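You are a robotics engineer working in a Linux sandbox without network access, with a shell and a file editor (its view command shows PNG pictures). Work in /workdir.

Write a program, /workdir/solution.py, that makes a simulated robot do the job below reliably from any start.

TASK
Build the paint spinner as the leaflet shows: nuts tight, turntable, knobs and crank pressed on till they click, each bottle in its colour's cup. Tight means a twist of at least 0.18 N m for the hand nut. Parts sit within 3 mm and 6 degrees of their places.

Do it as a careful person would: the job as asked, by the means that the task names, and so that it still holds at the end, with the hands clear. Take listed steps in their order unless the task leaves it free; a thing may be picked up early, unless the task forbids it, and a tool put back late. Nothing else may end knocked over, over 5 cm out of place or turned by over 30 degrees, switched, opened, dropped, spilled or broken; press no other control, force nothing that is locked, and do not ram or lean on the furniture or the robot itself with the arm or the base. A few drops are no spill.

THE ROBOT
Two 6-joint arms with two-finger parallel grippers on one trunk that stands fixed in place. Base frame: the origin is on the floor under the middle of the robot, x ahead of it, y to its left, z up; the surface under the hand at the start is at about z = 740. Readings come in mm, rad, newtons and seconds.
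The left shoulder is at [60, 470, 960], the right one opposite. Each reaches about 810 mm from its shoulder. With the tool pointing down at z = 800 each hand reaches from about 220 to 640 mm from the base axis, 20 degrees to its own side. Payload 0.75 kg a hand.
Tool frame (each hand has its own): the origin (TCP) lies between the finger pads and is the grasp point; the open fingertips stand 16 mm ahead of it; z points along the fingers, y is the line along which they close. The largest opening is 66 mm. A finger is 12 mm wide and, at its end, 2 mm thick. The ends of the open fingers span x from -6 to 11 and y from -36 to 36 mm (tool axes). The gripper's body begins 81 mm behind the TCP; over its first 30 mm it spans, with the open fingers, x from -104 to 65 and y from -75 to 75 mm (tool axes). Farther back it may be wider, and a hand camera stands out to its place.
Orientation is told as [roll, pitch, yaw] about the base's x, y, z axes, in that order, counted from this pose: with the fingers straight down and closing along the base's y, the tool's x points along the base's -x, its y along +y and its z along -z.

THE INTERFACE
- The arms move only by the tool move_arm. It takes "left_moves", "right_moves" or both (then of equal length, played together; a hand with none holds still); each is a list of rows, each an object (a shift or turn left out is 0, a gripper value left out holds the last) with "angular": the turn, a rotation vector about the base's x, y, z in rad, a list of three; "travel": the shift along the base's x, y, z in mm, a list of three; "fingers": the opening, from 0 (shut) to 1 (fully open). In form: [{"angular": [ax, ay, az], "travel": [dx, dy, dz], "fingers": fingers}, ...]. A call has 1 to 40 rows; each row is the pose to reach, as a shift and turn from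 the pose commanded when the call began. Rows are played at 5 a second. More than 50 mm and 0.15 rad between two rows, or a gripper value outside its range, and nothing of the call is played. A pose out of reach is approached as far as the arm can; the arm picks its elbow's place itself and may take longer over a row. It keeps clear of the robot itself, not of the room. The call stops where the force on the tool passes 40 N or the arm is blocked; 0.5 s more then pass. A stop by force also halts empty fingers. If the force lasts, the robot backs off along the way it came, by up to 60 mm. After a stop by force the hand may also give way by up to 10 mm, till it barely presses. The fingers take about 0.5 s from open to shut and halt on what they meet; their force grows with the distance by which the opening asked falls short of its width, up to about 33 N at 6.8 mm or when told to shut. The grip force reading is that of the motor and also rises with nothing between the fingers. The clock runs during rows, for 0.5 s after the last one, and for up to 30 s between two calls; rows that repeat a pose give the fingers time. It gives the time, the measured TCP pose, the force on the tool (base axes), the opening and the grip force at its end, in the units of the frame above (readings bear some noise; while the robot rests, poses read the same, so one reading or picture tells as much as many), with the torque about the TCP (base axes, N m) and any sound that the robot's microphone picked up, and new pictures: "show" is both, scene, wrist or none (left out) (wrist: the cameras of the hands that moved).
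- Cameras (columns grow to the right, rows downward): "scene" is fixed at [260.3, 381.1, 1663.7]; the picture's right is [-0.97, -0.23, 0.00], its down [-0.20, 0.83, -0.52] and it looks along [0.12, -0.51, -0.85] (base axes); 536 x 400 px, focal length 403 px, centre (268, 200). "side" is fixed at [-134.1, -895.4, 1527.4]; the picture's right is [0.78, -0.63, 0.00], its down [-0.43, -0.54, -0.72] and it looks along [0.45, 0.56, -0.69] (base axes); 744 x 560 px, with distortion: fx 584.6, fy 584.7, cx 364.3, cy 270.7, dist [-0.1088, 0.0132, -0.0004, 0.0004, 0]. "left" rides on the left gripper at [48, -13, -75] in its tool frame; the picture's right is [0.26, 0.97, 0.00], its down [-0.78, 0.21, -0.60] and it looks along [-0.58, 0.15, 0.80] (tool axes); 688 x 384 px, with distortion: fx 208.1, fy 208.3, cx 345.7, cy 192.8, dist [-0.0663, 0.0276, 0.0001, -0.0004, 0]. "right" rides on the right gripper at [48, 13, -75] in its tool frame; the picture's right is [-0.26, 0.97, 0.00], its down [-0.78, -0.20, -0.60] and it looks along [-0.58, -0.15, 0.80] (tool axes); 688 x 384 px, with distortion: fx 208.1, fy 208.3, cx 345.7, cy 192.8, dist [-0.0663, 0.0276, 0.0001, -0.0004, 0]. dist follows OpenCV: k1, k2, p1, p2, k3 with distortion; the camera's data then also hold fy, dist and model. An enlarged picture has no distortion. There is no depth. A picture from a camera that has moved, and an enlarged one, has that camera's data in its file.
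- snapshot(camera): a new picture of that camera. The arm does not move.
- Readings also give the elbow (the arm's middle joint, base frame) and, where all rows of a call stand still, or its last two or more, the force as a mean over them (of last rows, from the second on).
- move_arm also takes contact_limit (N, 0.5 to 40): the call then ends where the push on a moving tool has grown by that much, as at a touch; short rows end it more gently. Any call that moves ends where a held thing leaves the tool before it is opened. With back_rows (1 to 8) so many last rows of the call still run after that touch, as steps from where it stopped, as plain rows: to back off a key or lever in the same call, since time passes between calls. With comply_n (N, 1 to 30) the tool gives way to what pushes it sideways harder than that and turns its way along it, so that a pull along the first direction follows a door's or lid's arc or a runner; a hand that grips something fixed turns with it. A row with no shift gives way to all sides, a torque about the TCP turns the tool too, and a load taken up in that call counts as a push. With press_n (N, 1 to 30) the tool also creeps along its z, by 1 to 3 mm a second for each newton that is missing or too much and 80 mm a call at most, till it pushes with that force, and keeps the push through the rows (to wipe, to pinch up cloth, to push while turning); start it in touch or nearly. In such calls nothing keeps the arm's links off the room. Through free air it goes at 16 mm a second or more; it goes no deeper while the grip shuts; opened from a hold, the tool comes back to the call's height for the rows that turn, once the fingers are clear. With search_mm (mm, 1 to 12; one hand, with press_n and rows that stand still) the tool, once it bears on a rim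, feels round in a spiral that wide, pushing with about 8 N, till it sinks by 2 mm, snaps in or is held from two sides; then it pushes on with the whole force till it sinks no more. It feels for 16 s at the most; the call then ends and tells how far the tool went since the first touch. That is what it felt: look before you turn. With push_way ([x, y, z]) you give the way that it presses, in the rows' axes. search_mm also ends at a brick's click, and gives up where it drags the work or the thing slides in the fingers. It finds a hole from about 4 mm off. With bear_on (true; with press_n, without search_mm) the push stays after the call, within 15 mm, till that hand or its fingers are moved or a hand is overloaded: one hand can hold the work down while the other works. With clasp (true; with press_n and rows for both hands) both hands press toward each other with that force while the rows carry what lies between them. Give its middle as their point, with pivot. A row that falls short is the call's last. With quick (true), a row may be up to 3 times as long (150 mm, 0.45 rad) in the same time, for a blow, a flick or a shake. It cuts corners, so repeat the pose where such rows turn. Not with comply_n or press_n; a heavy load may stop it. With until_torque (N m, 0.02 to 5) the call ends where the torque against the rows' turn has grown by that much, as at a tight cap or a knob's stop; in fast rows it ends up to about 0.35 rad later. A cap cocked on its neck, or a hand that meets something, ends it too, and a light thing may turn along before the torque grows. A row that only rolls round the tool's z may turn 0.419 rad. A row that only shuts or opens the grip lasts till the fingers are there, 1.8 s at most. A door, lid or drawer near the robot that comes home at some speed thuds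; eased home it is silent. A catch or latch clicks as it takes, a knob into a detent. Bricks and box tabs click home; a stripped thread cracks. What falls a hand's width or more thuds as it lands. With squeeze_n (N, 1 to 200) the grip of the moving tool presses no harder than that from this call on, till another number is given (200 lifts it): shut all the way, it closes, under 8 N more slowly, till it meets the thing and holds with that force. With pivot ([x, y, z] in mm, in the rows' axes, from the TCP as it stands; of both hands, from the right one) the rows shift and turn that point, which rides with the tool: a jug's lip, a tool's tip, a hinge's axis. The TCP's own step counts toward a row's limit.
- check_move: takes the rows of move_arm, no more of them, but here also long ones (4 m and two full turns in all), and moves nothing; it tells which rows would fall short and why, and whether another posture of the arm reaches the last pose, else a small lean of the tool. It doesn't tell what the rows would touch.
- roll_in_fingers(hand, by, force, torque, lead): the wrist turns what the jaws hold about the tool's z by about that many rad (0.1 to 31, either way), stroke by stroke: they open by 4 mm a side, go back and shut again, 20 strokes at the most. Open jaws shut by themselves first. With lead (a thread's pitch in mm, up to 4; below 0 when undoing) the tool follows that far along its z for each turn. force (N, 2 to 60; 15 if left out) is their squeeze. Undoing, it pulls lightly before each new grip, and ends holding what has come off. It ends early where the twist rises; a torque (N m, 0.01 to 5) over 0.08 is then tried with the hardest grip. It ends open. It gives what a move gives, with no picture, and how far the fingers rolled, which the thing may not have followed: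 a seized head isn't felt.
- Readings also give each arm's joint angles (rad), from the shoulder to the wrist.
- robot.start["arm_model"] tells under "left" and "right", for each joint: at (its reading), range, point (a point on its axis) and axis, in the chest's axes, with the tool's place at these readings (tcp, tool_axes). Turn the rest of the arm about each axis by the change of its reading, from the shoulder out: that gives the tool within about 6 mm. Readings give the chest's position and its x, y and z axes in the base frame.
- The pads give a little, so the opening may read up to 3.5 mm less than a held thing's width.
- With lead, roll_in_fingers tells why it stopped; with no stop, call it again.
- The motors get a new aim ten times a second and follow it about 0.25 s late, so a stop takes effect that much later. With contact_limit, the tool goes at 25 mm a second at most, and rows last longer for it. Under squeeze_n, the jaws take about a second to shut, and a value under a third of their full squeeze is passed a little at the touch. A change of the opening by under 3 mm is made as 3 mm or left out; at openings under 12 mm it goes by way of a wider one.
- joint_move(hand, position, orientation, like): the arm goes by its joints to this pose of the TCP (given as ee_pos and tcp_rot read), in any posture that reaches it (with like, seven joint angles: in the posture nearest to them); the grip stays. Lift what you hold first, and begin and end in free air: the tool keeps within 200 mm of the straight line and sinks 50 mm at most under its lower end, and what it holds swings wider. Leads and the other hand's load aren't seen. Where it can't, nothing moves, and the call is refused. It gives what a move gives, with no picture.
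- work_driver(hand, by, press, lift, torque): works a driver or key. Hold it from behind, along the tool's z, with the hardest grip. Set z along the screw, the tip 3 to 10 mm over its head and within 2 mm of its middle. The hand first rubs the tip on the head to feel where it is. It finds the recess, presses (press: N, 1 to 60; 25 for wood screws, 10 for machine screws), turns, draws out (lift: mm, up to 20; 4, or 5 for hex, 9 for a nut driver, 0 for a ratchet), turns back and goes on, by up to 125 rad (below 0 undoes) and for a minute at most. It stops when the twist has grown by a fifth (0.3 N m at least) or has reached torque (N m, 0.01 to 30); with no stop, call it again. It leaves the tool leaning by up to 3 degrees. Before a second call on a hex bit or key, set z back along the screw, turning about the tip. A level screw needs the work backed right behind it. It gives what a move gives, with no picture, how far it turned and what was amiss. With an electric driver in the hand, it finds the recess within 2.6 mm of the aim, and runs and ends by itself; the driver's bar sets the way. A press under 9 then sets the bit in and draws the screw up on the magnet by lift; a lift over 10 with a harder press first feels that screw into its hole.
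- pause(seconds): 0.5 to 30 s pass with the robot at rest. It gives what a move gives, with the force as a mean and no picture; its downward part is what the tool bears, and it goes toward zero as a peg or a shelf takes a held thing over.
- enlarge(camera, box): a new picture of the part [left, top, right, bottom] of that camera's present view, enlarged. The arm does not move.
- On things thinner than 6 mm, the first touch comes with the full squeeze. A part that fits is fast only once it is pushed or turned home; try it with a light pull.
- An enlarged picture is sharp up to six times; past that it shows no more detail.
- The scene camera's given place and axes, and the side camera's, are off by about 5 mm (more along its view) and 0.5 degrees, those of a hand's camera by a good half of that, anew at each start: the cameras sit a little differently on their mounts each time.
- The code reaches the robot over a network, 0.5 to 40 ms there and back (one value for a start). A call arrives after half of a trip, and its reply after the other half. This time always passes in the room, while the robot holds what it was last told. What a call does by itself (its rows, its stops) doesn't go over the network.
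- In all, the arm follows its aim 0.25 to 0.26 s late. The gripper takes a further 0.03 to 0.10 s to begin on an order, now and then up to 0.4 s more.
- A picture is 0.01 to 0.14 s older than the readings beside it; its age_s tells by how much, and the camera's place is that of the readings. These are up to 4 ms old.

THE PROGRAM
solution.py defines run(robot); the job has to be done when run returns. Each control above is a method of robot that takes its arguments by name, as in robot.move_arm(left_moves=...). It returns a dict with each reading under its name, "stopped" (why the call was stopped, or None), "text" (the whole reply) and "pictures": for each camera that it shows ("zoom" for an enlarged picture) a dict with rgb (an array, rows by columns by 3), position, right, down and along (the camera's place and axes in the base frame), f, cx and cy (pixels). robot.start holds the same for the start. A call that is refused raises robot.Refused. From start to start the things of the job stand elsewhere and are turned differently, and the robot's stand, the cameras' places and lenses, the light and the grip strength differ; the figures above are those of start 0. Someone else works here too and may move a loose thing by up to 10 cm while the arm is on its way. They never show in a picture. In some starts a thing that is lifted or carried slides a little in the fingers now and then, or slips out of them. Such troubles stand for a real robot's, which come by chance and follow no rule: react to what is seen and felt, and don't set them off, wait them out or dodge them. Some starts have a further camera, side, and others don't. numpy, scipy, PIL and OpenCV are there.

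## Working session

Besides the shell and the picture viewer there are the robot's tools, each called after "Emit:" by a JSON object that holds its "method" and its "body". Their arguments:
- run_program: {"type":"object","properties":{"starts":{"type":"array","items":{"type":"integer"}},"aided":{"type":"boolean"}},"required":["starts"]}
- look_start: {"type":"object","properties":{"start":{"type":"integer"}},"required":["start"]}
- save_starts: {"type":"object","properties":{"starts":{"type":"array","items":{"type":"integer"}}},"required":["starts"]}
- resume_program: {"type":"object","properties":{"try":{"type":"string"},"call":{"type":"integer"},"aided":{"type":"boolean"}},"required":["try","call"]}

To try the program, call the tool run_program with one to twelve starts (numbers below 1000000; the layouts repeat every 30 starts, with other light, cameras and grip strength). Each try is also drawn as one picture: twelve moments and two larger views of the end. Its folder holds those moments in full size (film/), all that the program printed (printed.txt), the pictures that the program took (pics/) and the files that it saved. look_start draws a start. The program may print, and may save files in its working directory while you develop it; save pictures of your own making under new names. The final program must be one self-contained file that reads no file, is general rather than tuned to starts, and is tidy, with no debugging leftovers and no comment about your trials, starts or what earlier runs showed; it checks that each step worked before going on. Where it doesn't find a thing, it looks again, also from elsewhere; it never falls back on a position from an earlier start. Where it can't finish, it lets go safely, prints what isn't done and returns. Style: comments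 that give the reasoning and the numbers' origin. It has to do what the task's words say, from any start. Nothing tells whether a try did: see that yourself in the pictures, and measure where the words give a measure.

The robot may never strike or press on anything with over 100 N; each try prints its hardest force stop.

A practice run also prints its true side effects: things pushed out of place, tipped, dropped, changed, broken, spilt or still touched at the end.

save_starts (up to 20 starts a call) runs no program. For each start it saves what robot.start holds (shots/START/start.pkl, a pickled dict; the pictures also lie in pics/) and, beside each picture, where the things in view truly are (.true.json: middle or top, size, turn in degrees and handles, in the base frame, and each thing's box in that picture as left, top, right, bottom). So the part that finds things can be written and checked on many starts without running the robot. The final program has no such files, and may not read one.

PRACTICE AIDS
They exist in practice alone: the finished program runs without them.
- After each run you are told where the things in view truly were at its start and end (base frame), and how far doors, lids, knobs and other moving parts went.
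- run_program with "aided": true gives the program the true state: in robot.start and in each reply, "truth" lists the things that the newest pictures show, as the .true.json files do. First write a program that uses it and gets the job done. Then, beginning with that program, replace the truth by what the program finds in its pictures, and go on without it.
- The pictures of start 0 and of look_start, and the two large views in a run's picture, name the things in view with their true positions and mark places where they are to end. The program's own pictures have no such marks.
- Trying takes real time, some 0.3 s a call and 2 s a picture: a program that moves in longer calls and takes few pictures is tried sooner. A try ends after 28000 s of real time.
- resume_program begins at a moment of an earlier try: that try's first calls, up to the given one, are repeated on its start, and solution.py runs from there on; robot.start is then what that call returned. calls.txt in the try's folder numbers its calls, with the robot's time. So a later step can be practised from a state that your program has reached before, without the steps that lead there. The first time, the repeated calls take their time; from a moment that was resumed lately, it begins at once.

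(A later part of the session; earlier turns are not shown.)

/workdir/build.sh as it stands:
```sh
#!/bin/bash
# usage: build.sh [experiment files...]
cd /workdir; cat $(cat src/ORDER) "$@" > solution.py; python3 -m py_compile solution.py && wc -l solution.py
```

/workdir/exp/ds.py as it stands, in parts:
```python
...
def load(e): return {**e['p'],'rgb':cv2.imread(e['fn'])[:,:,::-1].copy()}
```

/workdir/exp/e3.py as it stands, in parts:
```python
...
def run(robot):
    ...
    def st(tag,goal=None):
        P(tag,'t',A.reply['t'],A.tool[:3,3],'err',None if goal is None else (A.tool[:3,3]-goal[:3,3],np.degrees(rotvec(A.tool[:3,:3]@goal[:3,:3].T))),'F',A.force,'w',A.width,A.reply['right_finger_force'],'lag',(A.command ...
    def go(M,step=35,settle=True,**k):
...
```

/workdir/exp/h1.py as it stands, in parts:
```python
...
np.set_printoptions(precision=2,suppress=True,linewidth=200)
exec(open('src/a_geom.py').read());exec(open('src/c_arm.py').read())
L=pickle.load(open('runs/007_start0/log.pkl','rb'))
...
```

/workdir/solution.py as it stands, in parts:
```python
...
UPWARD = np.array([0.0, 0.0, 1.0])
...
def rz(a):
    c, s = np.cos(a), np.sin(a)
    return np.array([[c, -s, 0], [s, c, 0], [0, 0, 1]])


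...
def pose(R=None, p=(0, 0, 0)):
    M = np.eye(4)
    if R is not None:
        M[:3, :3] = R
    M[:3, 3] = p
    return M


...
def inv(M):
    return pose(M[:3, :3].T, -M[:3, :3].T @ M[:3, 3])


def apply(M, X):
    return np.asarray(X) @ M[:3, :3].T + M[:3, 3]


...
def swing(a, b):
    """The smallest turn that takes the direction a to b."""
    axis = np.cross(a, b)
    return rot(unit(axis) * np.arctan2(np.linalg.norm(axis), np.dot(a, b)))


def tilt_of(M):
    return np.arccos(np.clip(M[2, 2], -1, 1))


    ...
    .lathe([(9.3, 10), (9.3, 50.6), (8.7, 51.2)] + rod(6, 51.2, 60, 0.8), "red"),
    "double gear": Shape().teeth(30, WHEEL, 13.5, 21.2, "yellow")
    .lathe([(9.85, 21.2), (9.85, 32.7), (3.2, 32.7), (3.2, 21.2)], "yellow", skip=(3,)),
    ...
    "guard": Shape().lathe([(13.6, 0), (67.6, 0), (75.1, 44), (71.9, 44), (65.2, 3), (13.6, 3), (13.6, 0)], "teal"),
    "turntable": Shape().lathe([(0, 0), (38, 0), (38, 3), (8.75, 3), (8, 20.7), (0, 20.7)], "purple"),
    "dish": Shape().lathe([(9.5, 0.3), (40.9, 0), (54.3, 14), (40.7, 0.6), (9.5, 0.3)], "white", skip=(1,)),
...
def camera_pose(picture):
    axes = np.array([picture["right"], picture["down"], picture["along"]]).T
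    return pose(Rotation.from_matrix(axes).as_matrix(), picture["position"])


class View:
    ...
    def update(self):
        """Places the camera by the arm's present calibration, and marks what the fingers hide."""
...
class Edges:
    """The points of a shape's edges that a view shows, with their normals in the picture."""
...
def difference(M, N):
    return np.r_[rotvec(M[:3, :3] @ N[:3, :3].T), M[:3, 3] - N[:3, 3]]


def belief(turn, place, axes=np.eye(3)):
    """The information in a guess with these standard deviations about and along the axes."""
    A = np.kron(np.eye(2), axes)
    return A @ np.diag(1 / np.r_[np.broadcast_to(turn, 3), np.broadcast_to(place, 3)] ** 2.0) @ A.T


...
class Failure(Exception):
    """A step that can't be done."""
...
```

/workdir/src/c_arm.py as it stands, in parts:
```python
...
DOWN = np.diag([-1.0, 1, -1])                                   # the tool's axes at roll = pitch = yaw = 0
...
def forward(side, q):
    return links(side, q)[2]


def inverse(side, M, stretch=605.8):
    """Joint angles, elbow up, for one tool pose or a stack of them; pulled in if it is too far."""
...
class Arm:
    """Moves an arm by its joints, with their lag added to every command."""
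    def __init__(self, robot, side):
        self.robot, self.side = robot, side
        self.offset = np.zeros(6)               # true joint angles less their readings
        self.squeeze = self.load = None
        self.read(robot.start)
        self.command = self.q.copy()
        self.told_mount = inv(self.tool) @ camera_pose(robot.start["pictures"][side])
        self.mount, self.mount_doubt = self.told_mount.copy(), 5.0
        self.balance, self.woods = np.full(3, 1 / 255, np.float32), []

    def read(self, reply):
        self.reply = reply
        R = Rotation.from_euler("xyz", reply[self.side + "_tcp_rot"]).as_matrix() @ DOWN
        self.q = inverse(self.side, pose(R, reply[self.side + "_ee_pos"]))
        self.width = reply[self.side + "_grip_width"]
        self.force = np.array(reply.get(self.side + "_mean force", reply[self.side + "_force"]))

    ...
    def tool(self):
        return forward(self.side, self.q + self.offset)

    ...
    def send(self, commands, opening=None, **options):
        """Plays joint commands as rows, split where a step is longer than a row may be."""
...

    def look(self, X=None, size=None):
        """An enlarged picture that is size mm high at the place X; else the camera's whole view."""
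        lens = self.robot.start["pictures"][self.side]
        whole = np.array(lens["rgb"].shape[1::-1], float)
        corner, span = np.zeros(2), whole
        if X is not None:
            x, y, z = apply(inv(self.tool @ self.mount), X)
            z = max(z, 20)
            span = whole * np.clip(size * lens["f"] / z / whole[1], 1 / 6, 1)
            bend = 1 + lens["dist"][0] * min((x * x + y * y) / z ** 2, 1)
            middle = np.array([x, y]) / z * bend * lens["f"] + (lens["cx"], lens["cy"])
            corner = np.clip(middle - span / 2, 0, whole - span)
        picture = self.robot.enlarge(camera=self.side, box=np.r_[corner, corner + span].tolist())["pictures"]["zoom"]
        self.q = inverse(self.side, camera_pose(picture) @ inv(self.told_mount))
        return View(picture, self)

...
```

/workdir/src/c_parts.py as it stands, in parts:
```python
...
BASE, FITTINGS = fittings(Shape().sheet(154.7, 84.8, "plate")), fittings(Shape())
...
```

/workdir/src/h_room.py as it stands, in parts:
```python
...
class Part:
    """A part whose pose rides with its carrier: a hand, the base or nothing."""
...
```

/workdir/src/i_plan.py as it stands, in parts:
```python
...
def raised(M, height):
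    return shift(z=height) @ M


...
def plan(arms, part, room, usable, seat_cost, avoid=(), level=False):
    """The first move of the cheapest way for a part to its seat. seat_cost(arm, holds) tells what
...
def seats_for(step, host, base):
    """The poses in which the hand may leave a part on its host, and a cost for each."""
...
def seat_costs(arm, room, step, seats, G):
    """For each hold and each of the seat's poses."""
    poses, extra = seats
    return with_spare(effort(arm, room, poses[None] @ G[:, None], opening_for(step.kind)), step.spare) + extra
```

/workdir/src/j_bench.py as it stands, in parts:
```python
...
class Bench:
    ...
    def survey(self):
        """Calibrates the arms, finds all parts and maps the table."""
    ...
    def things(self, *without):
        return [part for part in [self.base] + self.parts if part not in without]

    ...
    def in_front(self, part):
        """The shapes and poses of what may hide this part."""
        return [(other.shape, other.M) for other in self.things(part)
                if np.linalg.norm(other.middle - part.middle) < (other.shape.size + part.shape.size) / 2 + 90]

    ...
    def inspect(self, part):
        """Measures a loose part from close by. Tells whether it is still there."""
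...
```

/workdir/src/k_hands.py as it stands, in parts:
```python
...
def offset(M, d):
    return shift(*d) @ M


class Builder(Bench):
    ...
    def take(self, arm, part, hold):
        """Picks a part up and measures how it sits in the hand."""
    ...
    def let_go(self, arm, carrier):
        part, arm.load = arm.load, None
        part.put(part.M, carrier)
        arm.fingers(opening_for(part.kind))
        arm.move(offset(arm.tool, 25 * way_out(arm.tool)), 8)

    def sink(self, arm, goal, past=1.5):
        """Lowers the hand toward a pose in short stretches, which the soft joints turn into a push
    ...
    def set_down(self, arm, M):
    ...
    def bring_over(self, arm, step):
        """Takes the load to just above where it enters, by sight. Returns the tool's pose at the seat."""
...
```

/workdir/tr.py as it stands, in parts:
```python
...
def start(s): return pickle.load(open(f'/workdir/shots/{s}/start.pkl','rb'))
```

View /workdir/v/leaf.png

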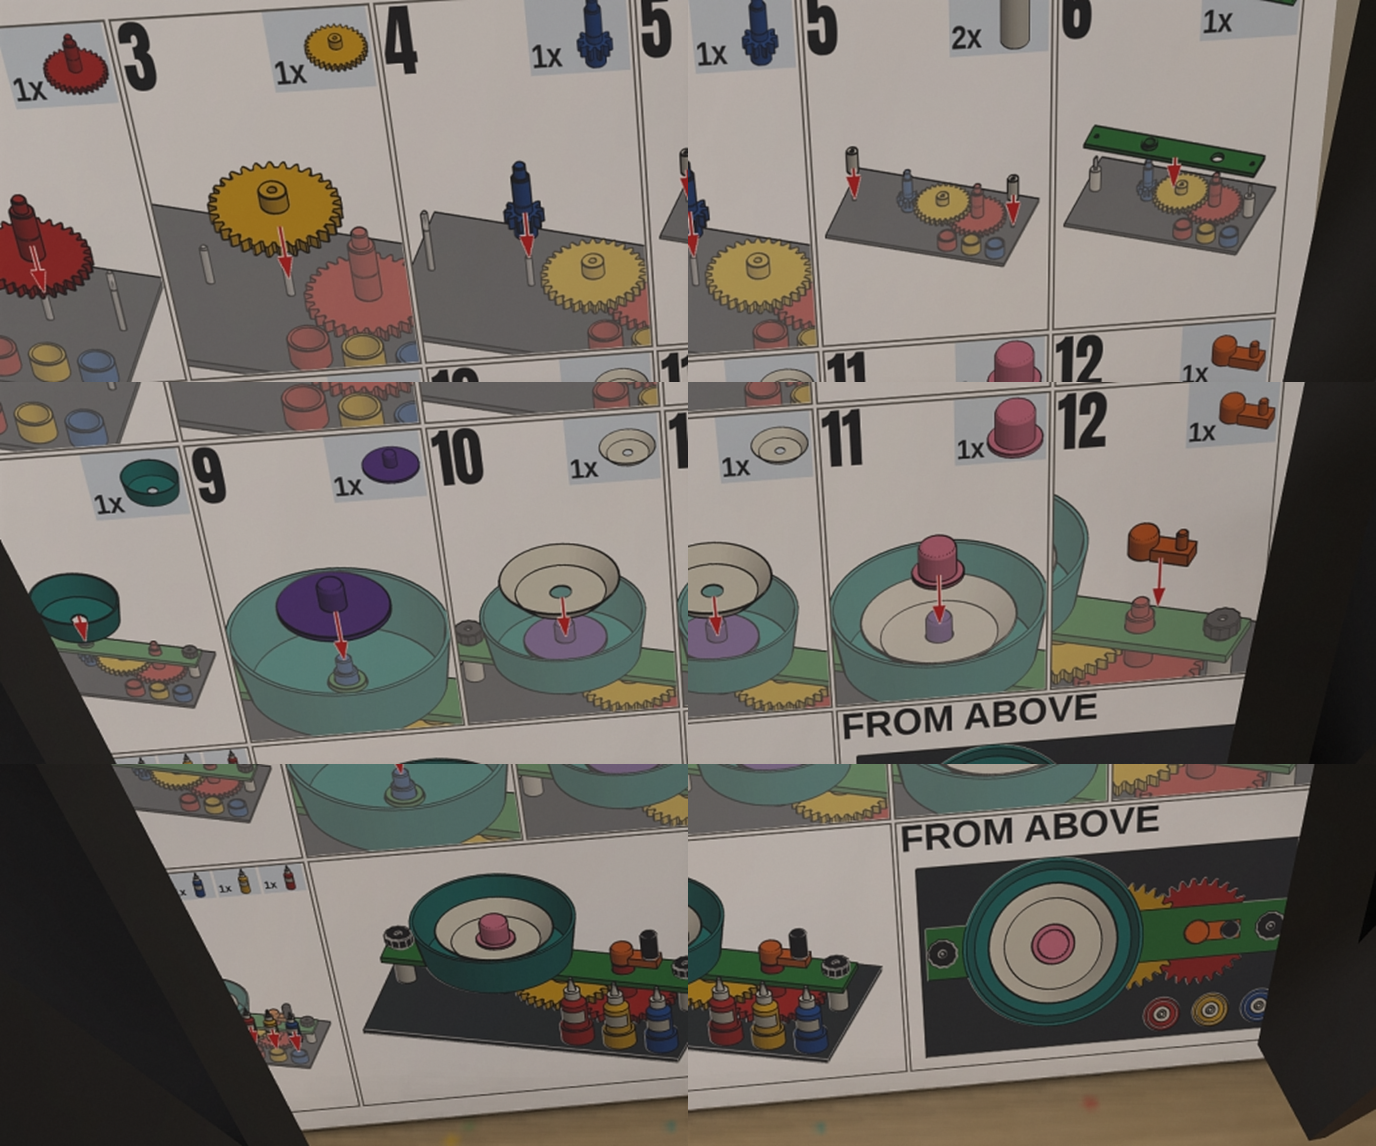

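```bash
cd /workdir && python3 - <<'E'
import re
p='src/c_arm.py';s=open(p).read()
s=s.replace('''        self.told_mount = inv(self.tool) @ camera_pose(robot.start["pictures"][side])
''','''        self.lens = robot.start["pictures"][side]
        self.told_mount = inv(self.tool) @ camera_pose(self.lens)
''')
s=s.replace('''        lens = self.robot.start["pictures"][self.side]
        whole''','''        lens = self.lens
        whole''')
s=s.replace('''    def look(self, X=None''','''    def press(self, force, rows=5, **options):
        """Has the robot push straight down with this force."""
        before, down = self.q, -forward(self.side, self.q)[:3, :3] @ self.tool[2, :3]
        if self.send([self.command] * rows, press_n=force, push_way=down.tolist(), **options):
            self.command = self.command + self.q - before

    def look(self, X=None''')
open(p,'w').write(s)
E
cat > src/l_job.py <<'E'


CLICKS = ("turntable", "knob", "crank", "grip")


class Job(Builder):
    def insert(self, arm, step):
        part = arm.load
        goal, clear = self.bring_over(arm, step)
        height = self.sink(arm, goal)
        note("sunk", height, clear)
        if height > clear - 6 and step.kind not in ("nut", "dish"):
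            arm.press(10, search_mm=4)
            goal = offset(goal, (arm.tool - goal)[:3, 3] * (1, 1, 0))
            note("searched", arm.tool[2, 3] - goal[2, 3])
            if step.kind not in CLICKS:
                height = self.sink(arm, goal)
                note("sunk", height)
        if step.kind in ("double gear", "spindle"):
            for turn in np.radians((12, -12, 6, -6, 18, -18, 3, -3, 9, -9, 15, -15)):
                if height < 3:
                    break
                N = goal @ part.local @ pose(rz(turn)) @ inv(part.local)
                arm.move(raised(arm.tool, 4), 4)
                arm.move(raised(N, height + 4), 4)
                height = self.sink(arm, N)
                note("turned", np.degrees(turn), height)
        if step.kind in CLICKS:
            for force in (15, 28):
                arm.press(force, 15)
                note("pressed", force, arm.tool[2, 3] - goal[2, 3])
        if step.kind == "nut":
            self.screw(arm, step)
        self.let_go(arm, self.base)
        seat = apply(self.fitted[step.host].M, step.seat)
        part.put(pose(swing(part.M[:3, 2], UPWARD) @ part.M[:3, :3], seat), self.base)
        view = arm.look(part.middle, 1.1 * part.shape.size + 25)
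        note("seen on seat", self.see([view], part, belief((0.03, 0.03, 0.1), (1, 1, 3))), part.M[:3, 3] - seat)

    def screw(self, arm, step):
        for _ in range(3):
            arm.read(self.robot.roll_in_fingers(hand=arm.side, by=20, force=20, torque=0.3, lead=2))
            arm.command = arm.q.copy()
            note("rolled", arm.tool[2, 3] - self.base.M[2, 3])
            if "twist" in arm.reply["text"][:400]:
                break

    def carry_out(self, step):
        seat = apply(self.fitted[step.host].M, step.seat)
        part = min((part for part in self.parts if part.kind == step.kind and part.carrier is None),
                   key=lambda part: np.linalg.norm(part.middle - seat))
        avoid = []
        for _ in range(5):
            if not self.inspect(part):
                raise Failure(f"the {part.kind} is gone")
            room = self.room(part)
            seats = seats_for(step, self.fitted[step.host].M, self.base.M)
            move = plan(self.arms, part, room, self.usable, lambda arm, G: seat_costs(arm, room, step, seats, G).min(1), avoid)
            note("plan", step.kind, move.cost, move.arm.side, np.degrees(tilt_of(part.M)), np.degrees(tilt_of(move.hold @ pose(DOWN))),
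                 move.hold[:3, 3], move.stop if move.stop is None else move.stop[:3, 3])
            try:
                self.take(move.arm, part, move.hold)
            except Mishap as mishap:
                note("mishap", mishap)
                if move.arm.load is None:
                    avoid.append(part.M @ move.hold)
                    continue
            if move.stop is None:
                self.insert(move.arm, step)
                self.fitted[step.kind] = part
                return
            self.set_down(move.arm, move.stop)
E
cat > exp/dbg.py <<'E'


import pickle,os,time,traceback
np.set_printoptions(precision=2,suppress=True,linewidth=220)
LOG=open('log.txt','w');ST={'n':0,'t':0,'k':0}
def _f(a): return '%.2f'%a if isinstance(a,(float,np.floating)) else str(a)
def note(*a): LOG.write('# %d %.0fs '%(ST['n'],ST['t'])+' '.join(map(_f,a))+'\n');LOG.flush()
class Rec:
    def __init__(s,r): s.r=r;s.start=r.start;s.Refused=r.Refused;s.log=[];s.job=None
    def __getattr__(s,n):
        def f(**k):
            ST['n']+=1
            o=getattr(s.r,n)(**k);ST['t']=o.get('t',ST['t'])
            if n!='enlarge':
                h=k.get('hand') or ('left' if 'left_moves' in k else 'right');a=[x for x in s.job.arms if x.side==h][0]
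                R=Rotation.from_euler("xyz",o[h+"_tcp_rot"]).as_matrix()@DOWN;M=forward(h,inverse(h,pose(R,o[h+'_ee_pos']))+a.offset)
                rows=k.get(h+'_moves',[]);opt={x:y for x,y in k.items() if not x.endswith('_moves') and x!='push_way'}
                known=('t:','left_','right_','chest','left joints','right joints')
                extra=' | '.join(l for l in o['text'].split('\n') if l.strip() and not l.startswith(known))
                fr=__import__('sys')._getframe(1);st=[]
                while fr and len(st)<6: st.append(fr.f_code.co_name);fr=fr.f_back
                st=[x for x in st if x not in('send','follow','move','run','carry_out','w')]
                LOG.write('%d %.0fs %s %s r%d %s p%s F%s M%s w%.1f g%.0f %s %s %s\n'%(ST['n'],ST['t'],h[0],'<'.join(st[:2]),len(rows),rows and np.round(rows[-1]['travel'],1),np.round(M[:3,3],1),np.round(o[h+'_force']),np.array(o[h+'_moment']),o[h+'_grip_width'],o[h+'_finger_force'],opt or '',o['stopped'] or '',extra[:420]));LOG.flush()
            s.log.append((n,k,{a:b for a,b in o.items() if a not in('pictures','truth')}));return o
        return f
def overlay(v,items,name,others=()):
    im=(np.clip(v.rgb*v.arm.balance,0,1)**0.8*255).astype(np.uint8)
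    for sh,M in items:
        E=Edges(v,sh,M,others,spacing=7)
        for u,o in zip(E.uv,E.outline): cv2.circle(im,tuple(np.round(u*16).astype(int)),14,(0,255,0) if o else (0,255,255),-1,cv2.LINE_AA,4)
    ST['k']+=1;cv2.imwrite('o%04d_%03d_%s.jpg'%(ST['n'],ST['k'],name.replace(' ','_')),im[:,:,::-1])
_see=Bench.see
def w(self,views,part,prior,reach=0):
    M0=part.M;m=_see(self,views,part,prior,reach);d=difference(part.M,M0)
    note('see',part.kind,__import__('sys')._getframe(1).f_code.co_name,m,'d',np.degrees(d[:3]),d[3:],'at',part.M[:3,3],'tilt',np.degrees(tilt_of(part.M)))
    overlay(views[0],[(part.shape,part.M)],part.kind,self.in_front(part));return m
Bench.see=w
_sb=Builder.see_base
def w(self,arm,X):
    M0=self.base.M;views=_sb(self,arm,X);d=difference(self.base.M,M0);note('base',np.degrees(d[:3]),d[3:]);overlay(views[1],[(FITTINGS,self.base.M)],'pin',self.in_front(self.base));return views
Builder.see_base=w
ARMK=('offset','squeeze','command','told_mount','mount','mount_doubt','balance','woods','lens','q','width')
def checkpoint(job,name):
    th=job.things();car=lambda p:None if p.carrier is None else p.carrier.side if isinstance(p.carrier,Arm) else th.index(p.carrier)
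    rest={k:v for k,v in vars(job).items() if k not in('robot','arms','right','left','base','parts','fitted')}
    d=dict(n=ST['n'],arms=[{k:getattr(a,k) for k in ARMK} for a in job.arms],parts=[(p.kind,p.local,car(p)) for p in th],fitted={k:th.index(p) for k,p in job.fitted.items()},rest=rest)
    import gzip;pickle.dump(d,gzip.open('ck_%s.pkl'%name,'wb',1));note('CHECKPOINT',name)
def restore(job,fn,robot):
    import gzip;d=pickle.load(gzip.open(fn,'rb'));job.robot=robot;job.arms=[]
    for side,e in zip(('right','left'),d['arms']):
        a=Arm.__new__(Arm);vars(a).update(e);a.robot,a.side,a.load=robot,side,None;job.arms.append(a)
    job.right,job.left=job.arms;th=[Part(k,M) for k,M,_ in d['parts']]
    for p,(_,_,c) in zip(th,d['parts']):
        if isinstance(c,str): p.carrier=getattr(job,c);p.carrier.load=p
        elif c is not None: p.carrier=th[c]
    job.base,job.parts=th[0],th[1:];job.fitted={k:th[i] for k,i in d['fitted'].items()};vars(job).update(d['rest']);ST['n']=d['n']
E
cat > exp/e7.py <<'E'
def run(robot):
    robot=Rec(robot);robot.job=job=Job(robot)
    job.survey();job.fitted['base']=job.base
    for p in job.parts: note('found',p.kind,p.merit,p.middle,np.degrees(tilt_of(p.M)))
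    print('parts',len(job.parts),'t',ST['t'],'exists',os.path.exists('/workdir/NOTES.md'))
    for k,step in enumerate(STEPS):
        checkpoint(job,str(k))
        try: job.carry_out(step)
        except Exception as e:
            note(traceback.format_exc());print(step.kind,repr(e))
            if any(a.load for a in job.arms) or k<6: break
    pickle.dump(robot.log,open('log.pkl','wb'))
E
echo "$(cat src/ORDER) src/l_job.py" > src/ORDER; ./build.sh exp/dbg.py exp/e7.py; python3 -m pyflakes solution.py 2>/dev/null | head
```

```text
1896 solution.py
```

Emit:
{"method": "run_program", "body": {"starts": [1,5,12,24]}}

```text
start 1: the program ran to its end; ended at 333 s after 201 calls; force stops 0; side effects: spinner idler is still touched; picture: runs/011_start1/film.png
truly, at the start (base frame, mm): spinner base middle [432.0, -273.0, 771.0], turned 161.0 degrees; crank gear middle [497.0, -532.0, 776.0], turned -100.0 degrees; double gear middle [379.0, -512.0, 762.0], turned -100.0 degrees; spindle gear middle [481.0, -78.0, 778.0], turned -92.0 degrees; spacer middle [394.0, -43.0, 763.0], turned -95.0 degrees; spacer middle [312.0, -406.0, 757.0], turned 7.0 degrees; gear bridge middle [370.0, -681.0, 762.0], turned -10.0 degrees; splash guard middle [564.0, 96.0, 768.0], turned -95.0 degrees; paper dish middle [344.0, 114.0, 753.0], turned 0.0 degrees; squeeze bottle middle [513.0, -613.0, 783.0], turned -54.0 degrees; squeeze bottle middle [622.0, -580.0, 778.0], turned -118.0 degrees; squeeze bottle middle [345.0, -582.0, 783.0], turned 85.0 degrees; hand nut middle [357.0, -16.0, 753.0], turned -9.0 degrees; hand nut middle [283.0, -509.0, 753.0], turned 98.0 degrees; crank middle [270.0, -570.0, 756.0], turned -10.0 degrees; crank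 grip middle [253.0, -613.0, 754.0], turned -136.0 degrees
truly, at the end (base frame, mm): spinner base middle [432.0, -273.0, 771.0], turned 161.0 degrees; crank gear middle [358.0, -258.0, 779.0], turned -52.0 degrees; double gear middle [450.0, -218.0, 807.0], turned -82.0 degrees; spindle gear middle [481.0, -78.0, 778.0], turned -92.0 degrees; spacer middle [394.0, -43.0, 763.0], turned -95.0 degrees; spacer middle [312.0, -406.0, 757.0], turned 7.0 degrees; gear bridge middle [370.0, -681.0, 762.0], turned -10.0 degrees; splash guard middle [564.0, 96.0, 768.0], turned -95.0 degrees; paper dish middle [344.0, 114.0, 753.0], turned 0.0 degrees; squeeze bottle middle [512.0, -613.0, 783.0], turned -54.0 degrees; squeeze bottle middle [622.0, -580.0, 778.0], turned -118.0 degrees; squeeze bottle middle [345.0, -582.0, 783.0], turned 85.0 degrees; hand nut middle [357.0, -16.0, 753.0], turned -9.0 degrees; hand nut middle [283.0, -510.0, 753.0], turned 99.0 degrees; crank middle [270.0, -570.0, 756.0], turned -10.0 degrees; crank grip middle [251.0, -612.0, 754.0], turned 136.0 degrees
parts 17 t 238.3 exists True
double gear Mishap('lost sight of the base')

start 5: the program ran to its end; ended at 287 s after 194 calls; force stops 0; side effects: spinner spindle is still touched; picture: runs/011_start5/film.png
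truly, at the start (base frame, mm): spinner base middle [466.0, -285.0, 771.0], turned -94.0 degrees; crank gear middle [545.0, -545.0, 776.0], turned -95.0 degrees; double gear middle [425.0, -536.0, 762.0], turned -95.0 degrees; spindle gear middle [426.0, -92.0, 778.0], turned -3.0 degrees; spacer middle [490.0, -78.0, 763.0], turned 45.0 degrees; spacer middle [353.0, -494.0, 763.0], turned 159.0 degrees; gear bridge middle [432.0, -705.0, 762.0], turned -5.0 degrees; splash guard middle [593.0, 74.0, 768.0], turned -67.0 degrees; paper dish middle [412.0, 157.0, 753.0], turned -100.0 degrees; squeeze bottle middle [653.0, -635.0, 778.0], turned -53.0 degrees; squeeze bottle middle [579.0, -657.0, 783.0], turned 153.0 degrees; squeeze bottle middle [421.0, -648.0, 783.0], turned -76.0 degrees; hand nut middle [305.0, -37.0, 753.0], turned 60.0 degrees; hand nut middle [283.0, -514.0, 753.0], turned -104.0 degrees; crank middle [295.0, -627.0, 756.0], turned -173.0 degrees; crank grip middle [407.0, -606.0, 754.0], turned -8.0 degrees
truly, at the end (base frame, mm): spinner base middle [466.0, -285.0, 771.0], turned -94.0 degrees; crank gear middle [470.0, -360.0, 779.0], turned -73.0 degrees; double gear middle [475.0, -300.0, 765.0], turned -86.0 degrees; spindle gear middle [499.0, -240.0, 825.0], turned -16.0 degrees; spacer middle [490.0, -78.0, 763.0], turned 45.0 degrees; spacer middle [351.0, -494.0, 763.0], turned 159.0 degrees; gear bridge middle [431.0, -704.0, 762.0], turned -4.0 degrees; splash guard middle [593.0, 74.0, 768.0], turned -67.0 degrees; paper dish middle [412.0, 157.0, 753.0], turned -100.0 degrees; squeeze bottle middle [653.0, -635.0, 778.0], turned -53.0 degrees; squeeze bottle middle [578.0, -656.0, 783.0], turned 153.0 degrees; squeeze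 bottle middle [420.0, -647.0, 783.0], turned -76.0 degrees; hand nut middle [305.0, -37.0, 753.0], turned 60.0 degrees; hand nut middle [281.0, -514.0, 753.0], turned -104.0 degrees; crank middle [294.0, -627.0, 756.0], turned -173.0 degrees; crank grip middle [406.0, -605.0, 754.0], turned 82.0 degrees
parts 17 t 148.8 exists True
spindle Mishap("can't be seen in the hand")

start 12: the program ran to its end; ended at 209 s after 116 calls; force stops 0; side effects: spinner drive is still touched; picture: runs/011_start12/film.png
truly, at the start (base frame, mm): spinner base middle [462.0, -276.0, 771.0], turned -99.0 degrees; crank gear middle [507.0, -538.0, 776.0], turned -97.0 degrees; double gear middle [387.0, -523.0, 762.0], turned -97.0 degrees; spindle gear middle [474.0, -51.0, 779.0], turned -8.0 degrees; spacer middle [354.0, -47.0, 763.0], turned 96.0 degrees; spacer middle [339.0, -351.0, 757.0], turned 150.0 degrees; gear bridge middle [387.0, -692.0, 762.0], turned -7.0 degrees; splash guard middle [574.0, 78.0, 768.0], turned -99.0 degrees; paper dish middle [389.0, 202.0, 752.0], turned -177.0 degrees; squeeze bottle middle [503.0, -630.0, 783.0], turned -30.0 degrees; squeeze bottle middle [607.0, -565.0, 778.0], turned 1.0 degrees; squeeze bottle middle [405.0, -623.0, 783.0], turned -97.0 degrees; hand nut middle [402.0, 0.0, 753.0], turned -166.0 degrees; hand nut middle [277.0, -520.0, 753.0], turned 83.0 degrees; crank middle [299.0, -603.0, 756.0], turned -154.0 degrees; crank grip middle [369.0, -616.0, 754.0], turned 88.0 degrees
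truly, at the end (base frame, mm): spinner base middle [462.0, -276.0, 771.0], turned -99.0 degrees; crank gear middle [505.0, -327.0, 820.0], turned -75.0 degrees; double gear middle [387.0, -523.0, 762.0], turned -97.0 degrees; spindle gear middle [474.0, -51.0, 779.0], turned -8.0 degrees; spacer middle [354.0, -47.0, 763.0], turned 96.0 degrees; spacer middle [339.0, -351.0, 757.0], turned 150.0 degrees; gear bridge middle [387.0, -692.0, 762.0], turned -7.0 degrees; splash guard middle [574.0, 78.0, 768.0], turned -99.0 degrees; paper dish middle [389.0, 202.0, 752.0], turned -177.0 degrees; squeeze bottle middle [503.0, -630.0, 783.0], turned -30.0 degrees; squeeze bottle middle [607.0, -565.0, 778.0], turned 1.0 degrees; squeeze bottle middle [406.0, -623.0, 783.0], turned -97.0 degrees; hand nut middle [402.0, 0.0, 753.0], turned -166.0 degrees; hand nut middle [277.0, -520.0, 753.0], turned 83.0 degrees; crank middle [300.0, -603.0, 756.0], turned -154.0 degrees; crank grip middle [371.0, -616.0, 754.0], turned -2.0 degrees
parts 17 t 149.9 exists True
crank gear Mishap('lost sight of the base')

start 24: the program ran to its end; ended at 397 s after 228 calls; force stops 0; side effects: spinner spindle is still touched; picture: runs/011_start24/film.png
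truly, at the start (base frame, mm): spinner base middle [519.0, -319.0, 771.0], turned -91.0 degrees; crank gear middle [556.0, -568.0, 776.0], turned -92.0 degrees; double gear middle [441.0, -539.0, 762.0], turned 82.0 degrees; spindle gear middle [482.0, -101.0, 778.0], turned 52.0 degrees; spacer middle [530.0, -125.0, 763.0], turned -62.0 degrees; spacer middle [362.0, -501.0, 763.0], turned -41.0 degrees; gear bridge middle [449.0, -732.0, 762.0], turned -2.0 degrees; splash guard middle [560.0, 44.0, 768.0], turned -92.0 degrees; paper dish middle [343.0, 145.0, 752.0], turned 174.0 degrees; squeeze bottle middle [654.0, -504.0, 778.0], turned -2.0 degrees; squeeze bottle middle [704.0, -611.0, 778.0], turned 44.0 degrees; squeeze bottle middle [314.0, -676.0, 783.0], turned -16.0 degrees; hand nut middle [348.0, -34.0, 753.0], turned 88.0 degrees; hand nut middle [344.0, -591.0, 753.0], turned 48.0 degrees; crank middle [287.0, -581.0, 756.0], turned -111.0 degrees; crank grip middle [389.0, -659.0, 754.0], turned -123.0 degrees
truly, at the end (base frame, mm): spinner base middle [517.0, -322.0, 771.0], turned -91.0 degrees; crank gear middle [526.0, -398.0, 779.0], turned -108.0 degrees; double gear middle [526.0, -338.0, 765.0], turned 103.0 degrees; spindle gear middle [551.0, -275.0, 825.0], turned 23.0 degrees; spacer middle [530.0, -125.0, 763.0], turned -62.0 degrees; spacer middle [361.0, -501.0, 763.0], turned -41.0 degrees; gear bridge middle [449.0, -732.0, 762.0], turned -2.0 degrees; splash guard middle [560.0, 44.0, 768.0], turned -92.0 degrees; paper dish middle [343.0, 145.0, 752.0], turned 174.0 degrees; squeeze bottle middle [654.0, -504.0, 778.0], turned -2.0 degrees; squeeze bottle middle [704.0, -611.0, 778.0], turned 44.0 degrees; squeeze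 bottle middle [313.0, -676.0, 783.0], turned -16.0 degrees; hand nut middle [348.0, -34.0, 753.0], turned 88.0 degrees; hand nut middle [344.0, -592.0, 753.0], turned 48.0 degrees; crank middle [287.0, -581.0, 756.0], turned -111.0 degrees; crank grip middle [387.0, -658.0, 754.0], turned 147.0 degrees
parts 17 t 146.9 exists True
spindle Mishap("can't be seen in the hand")
```

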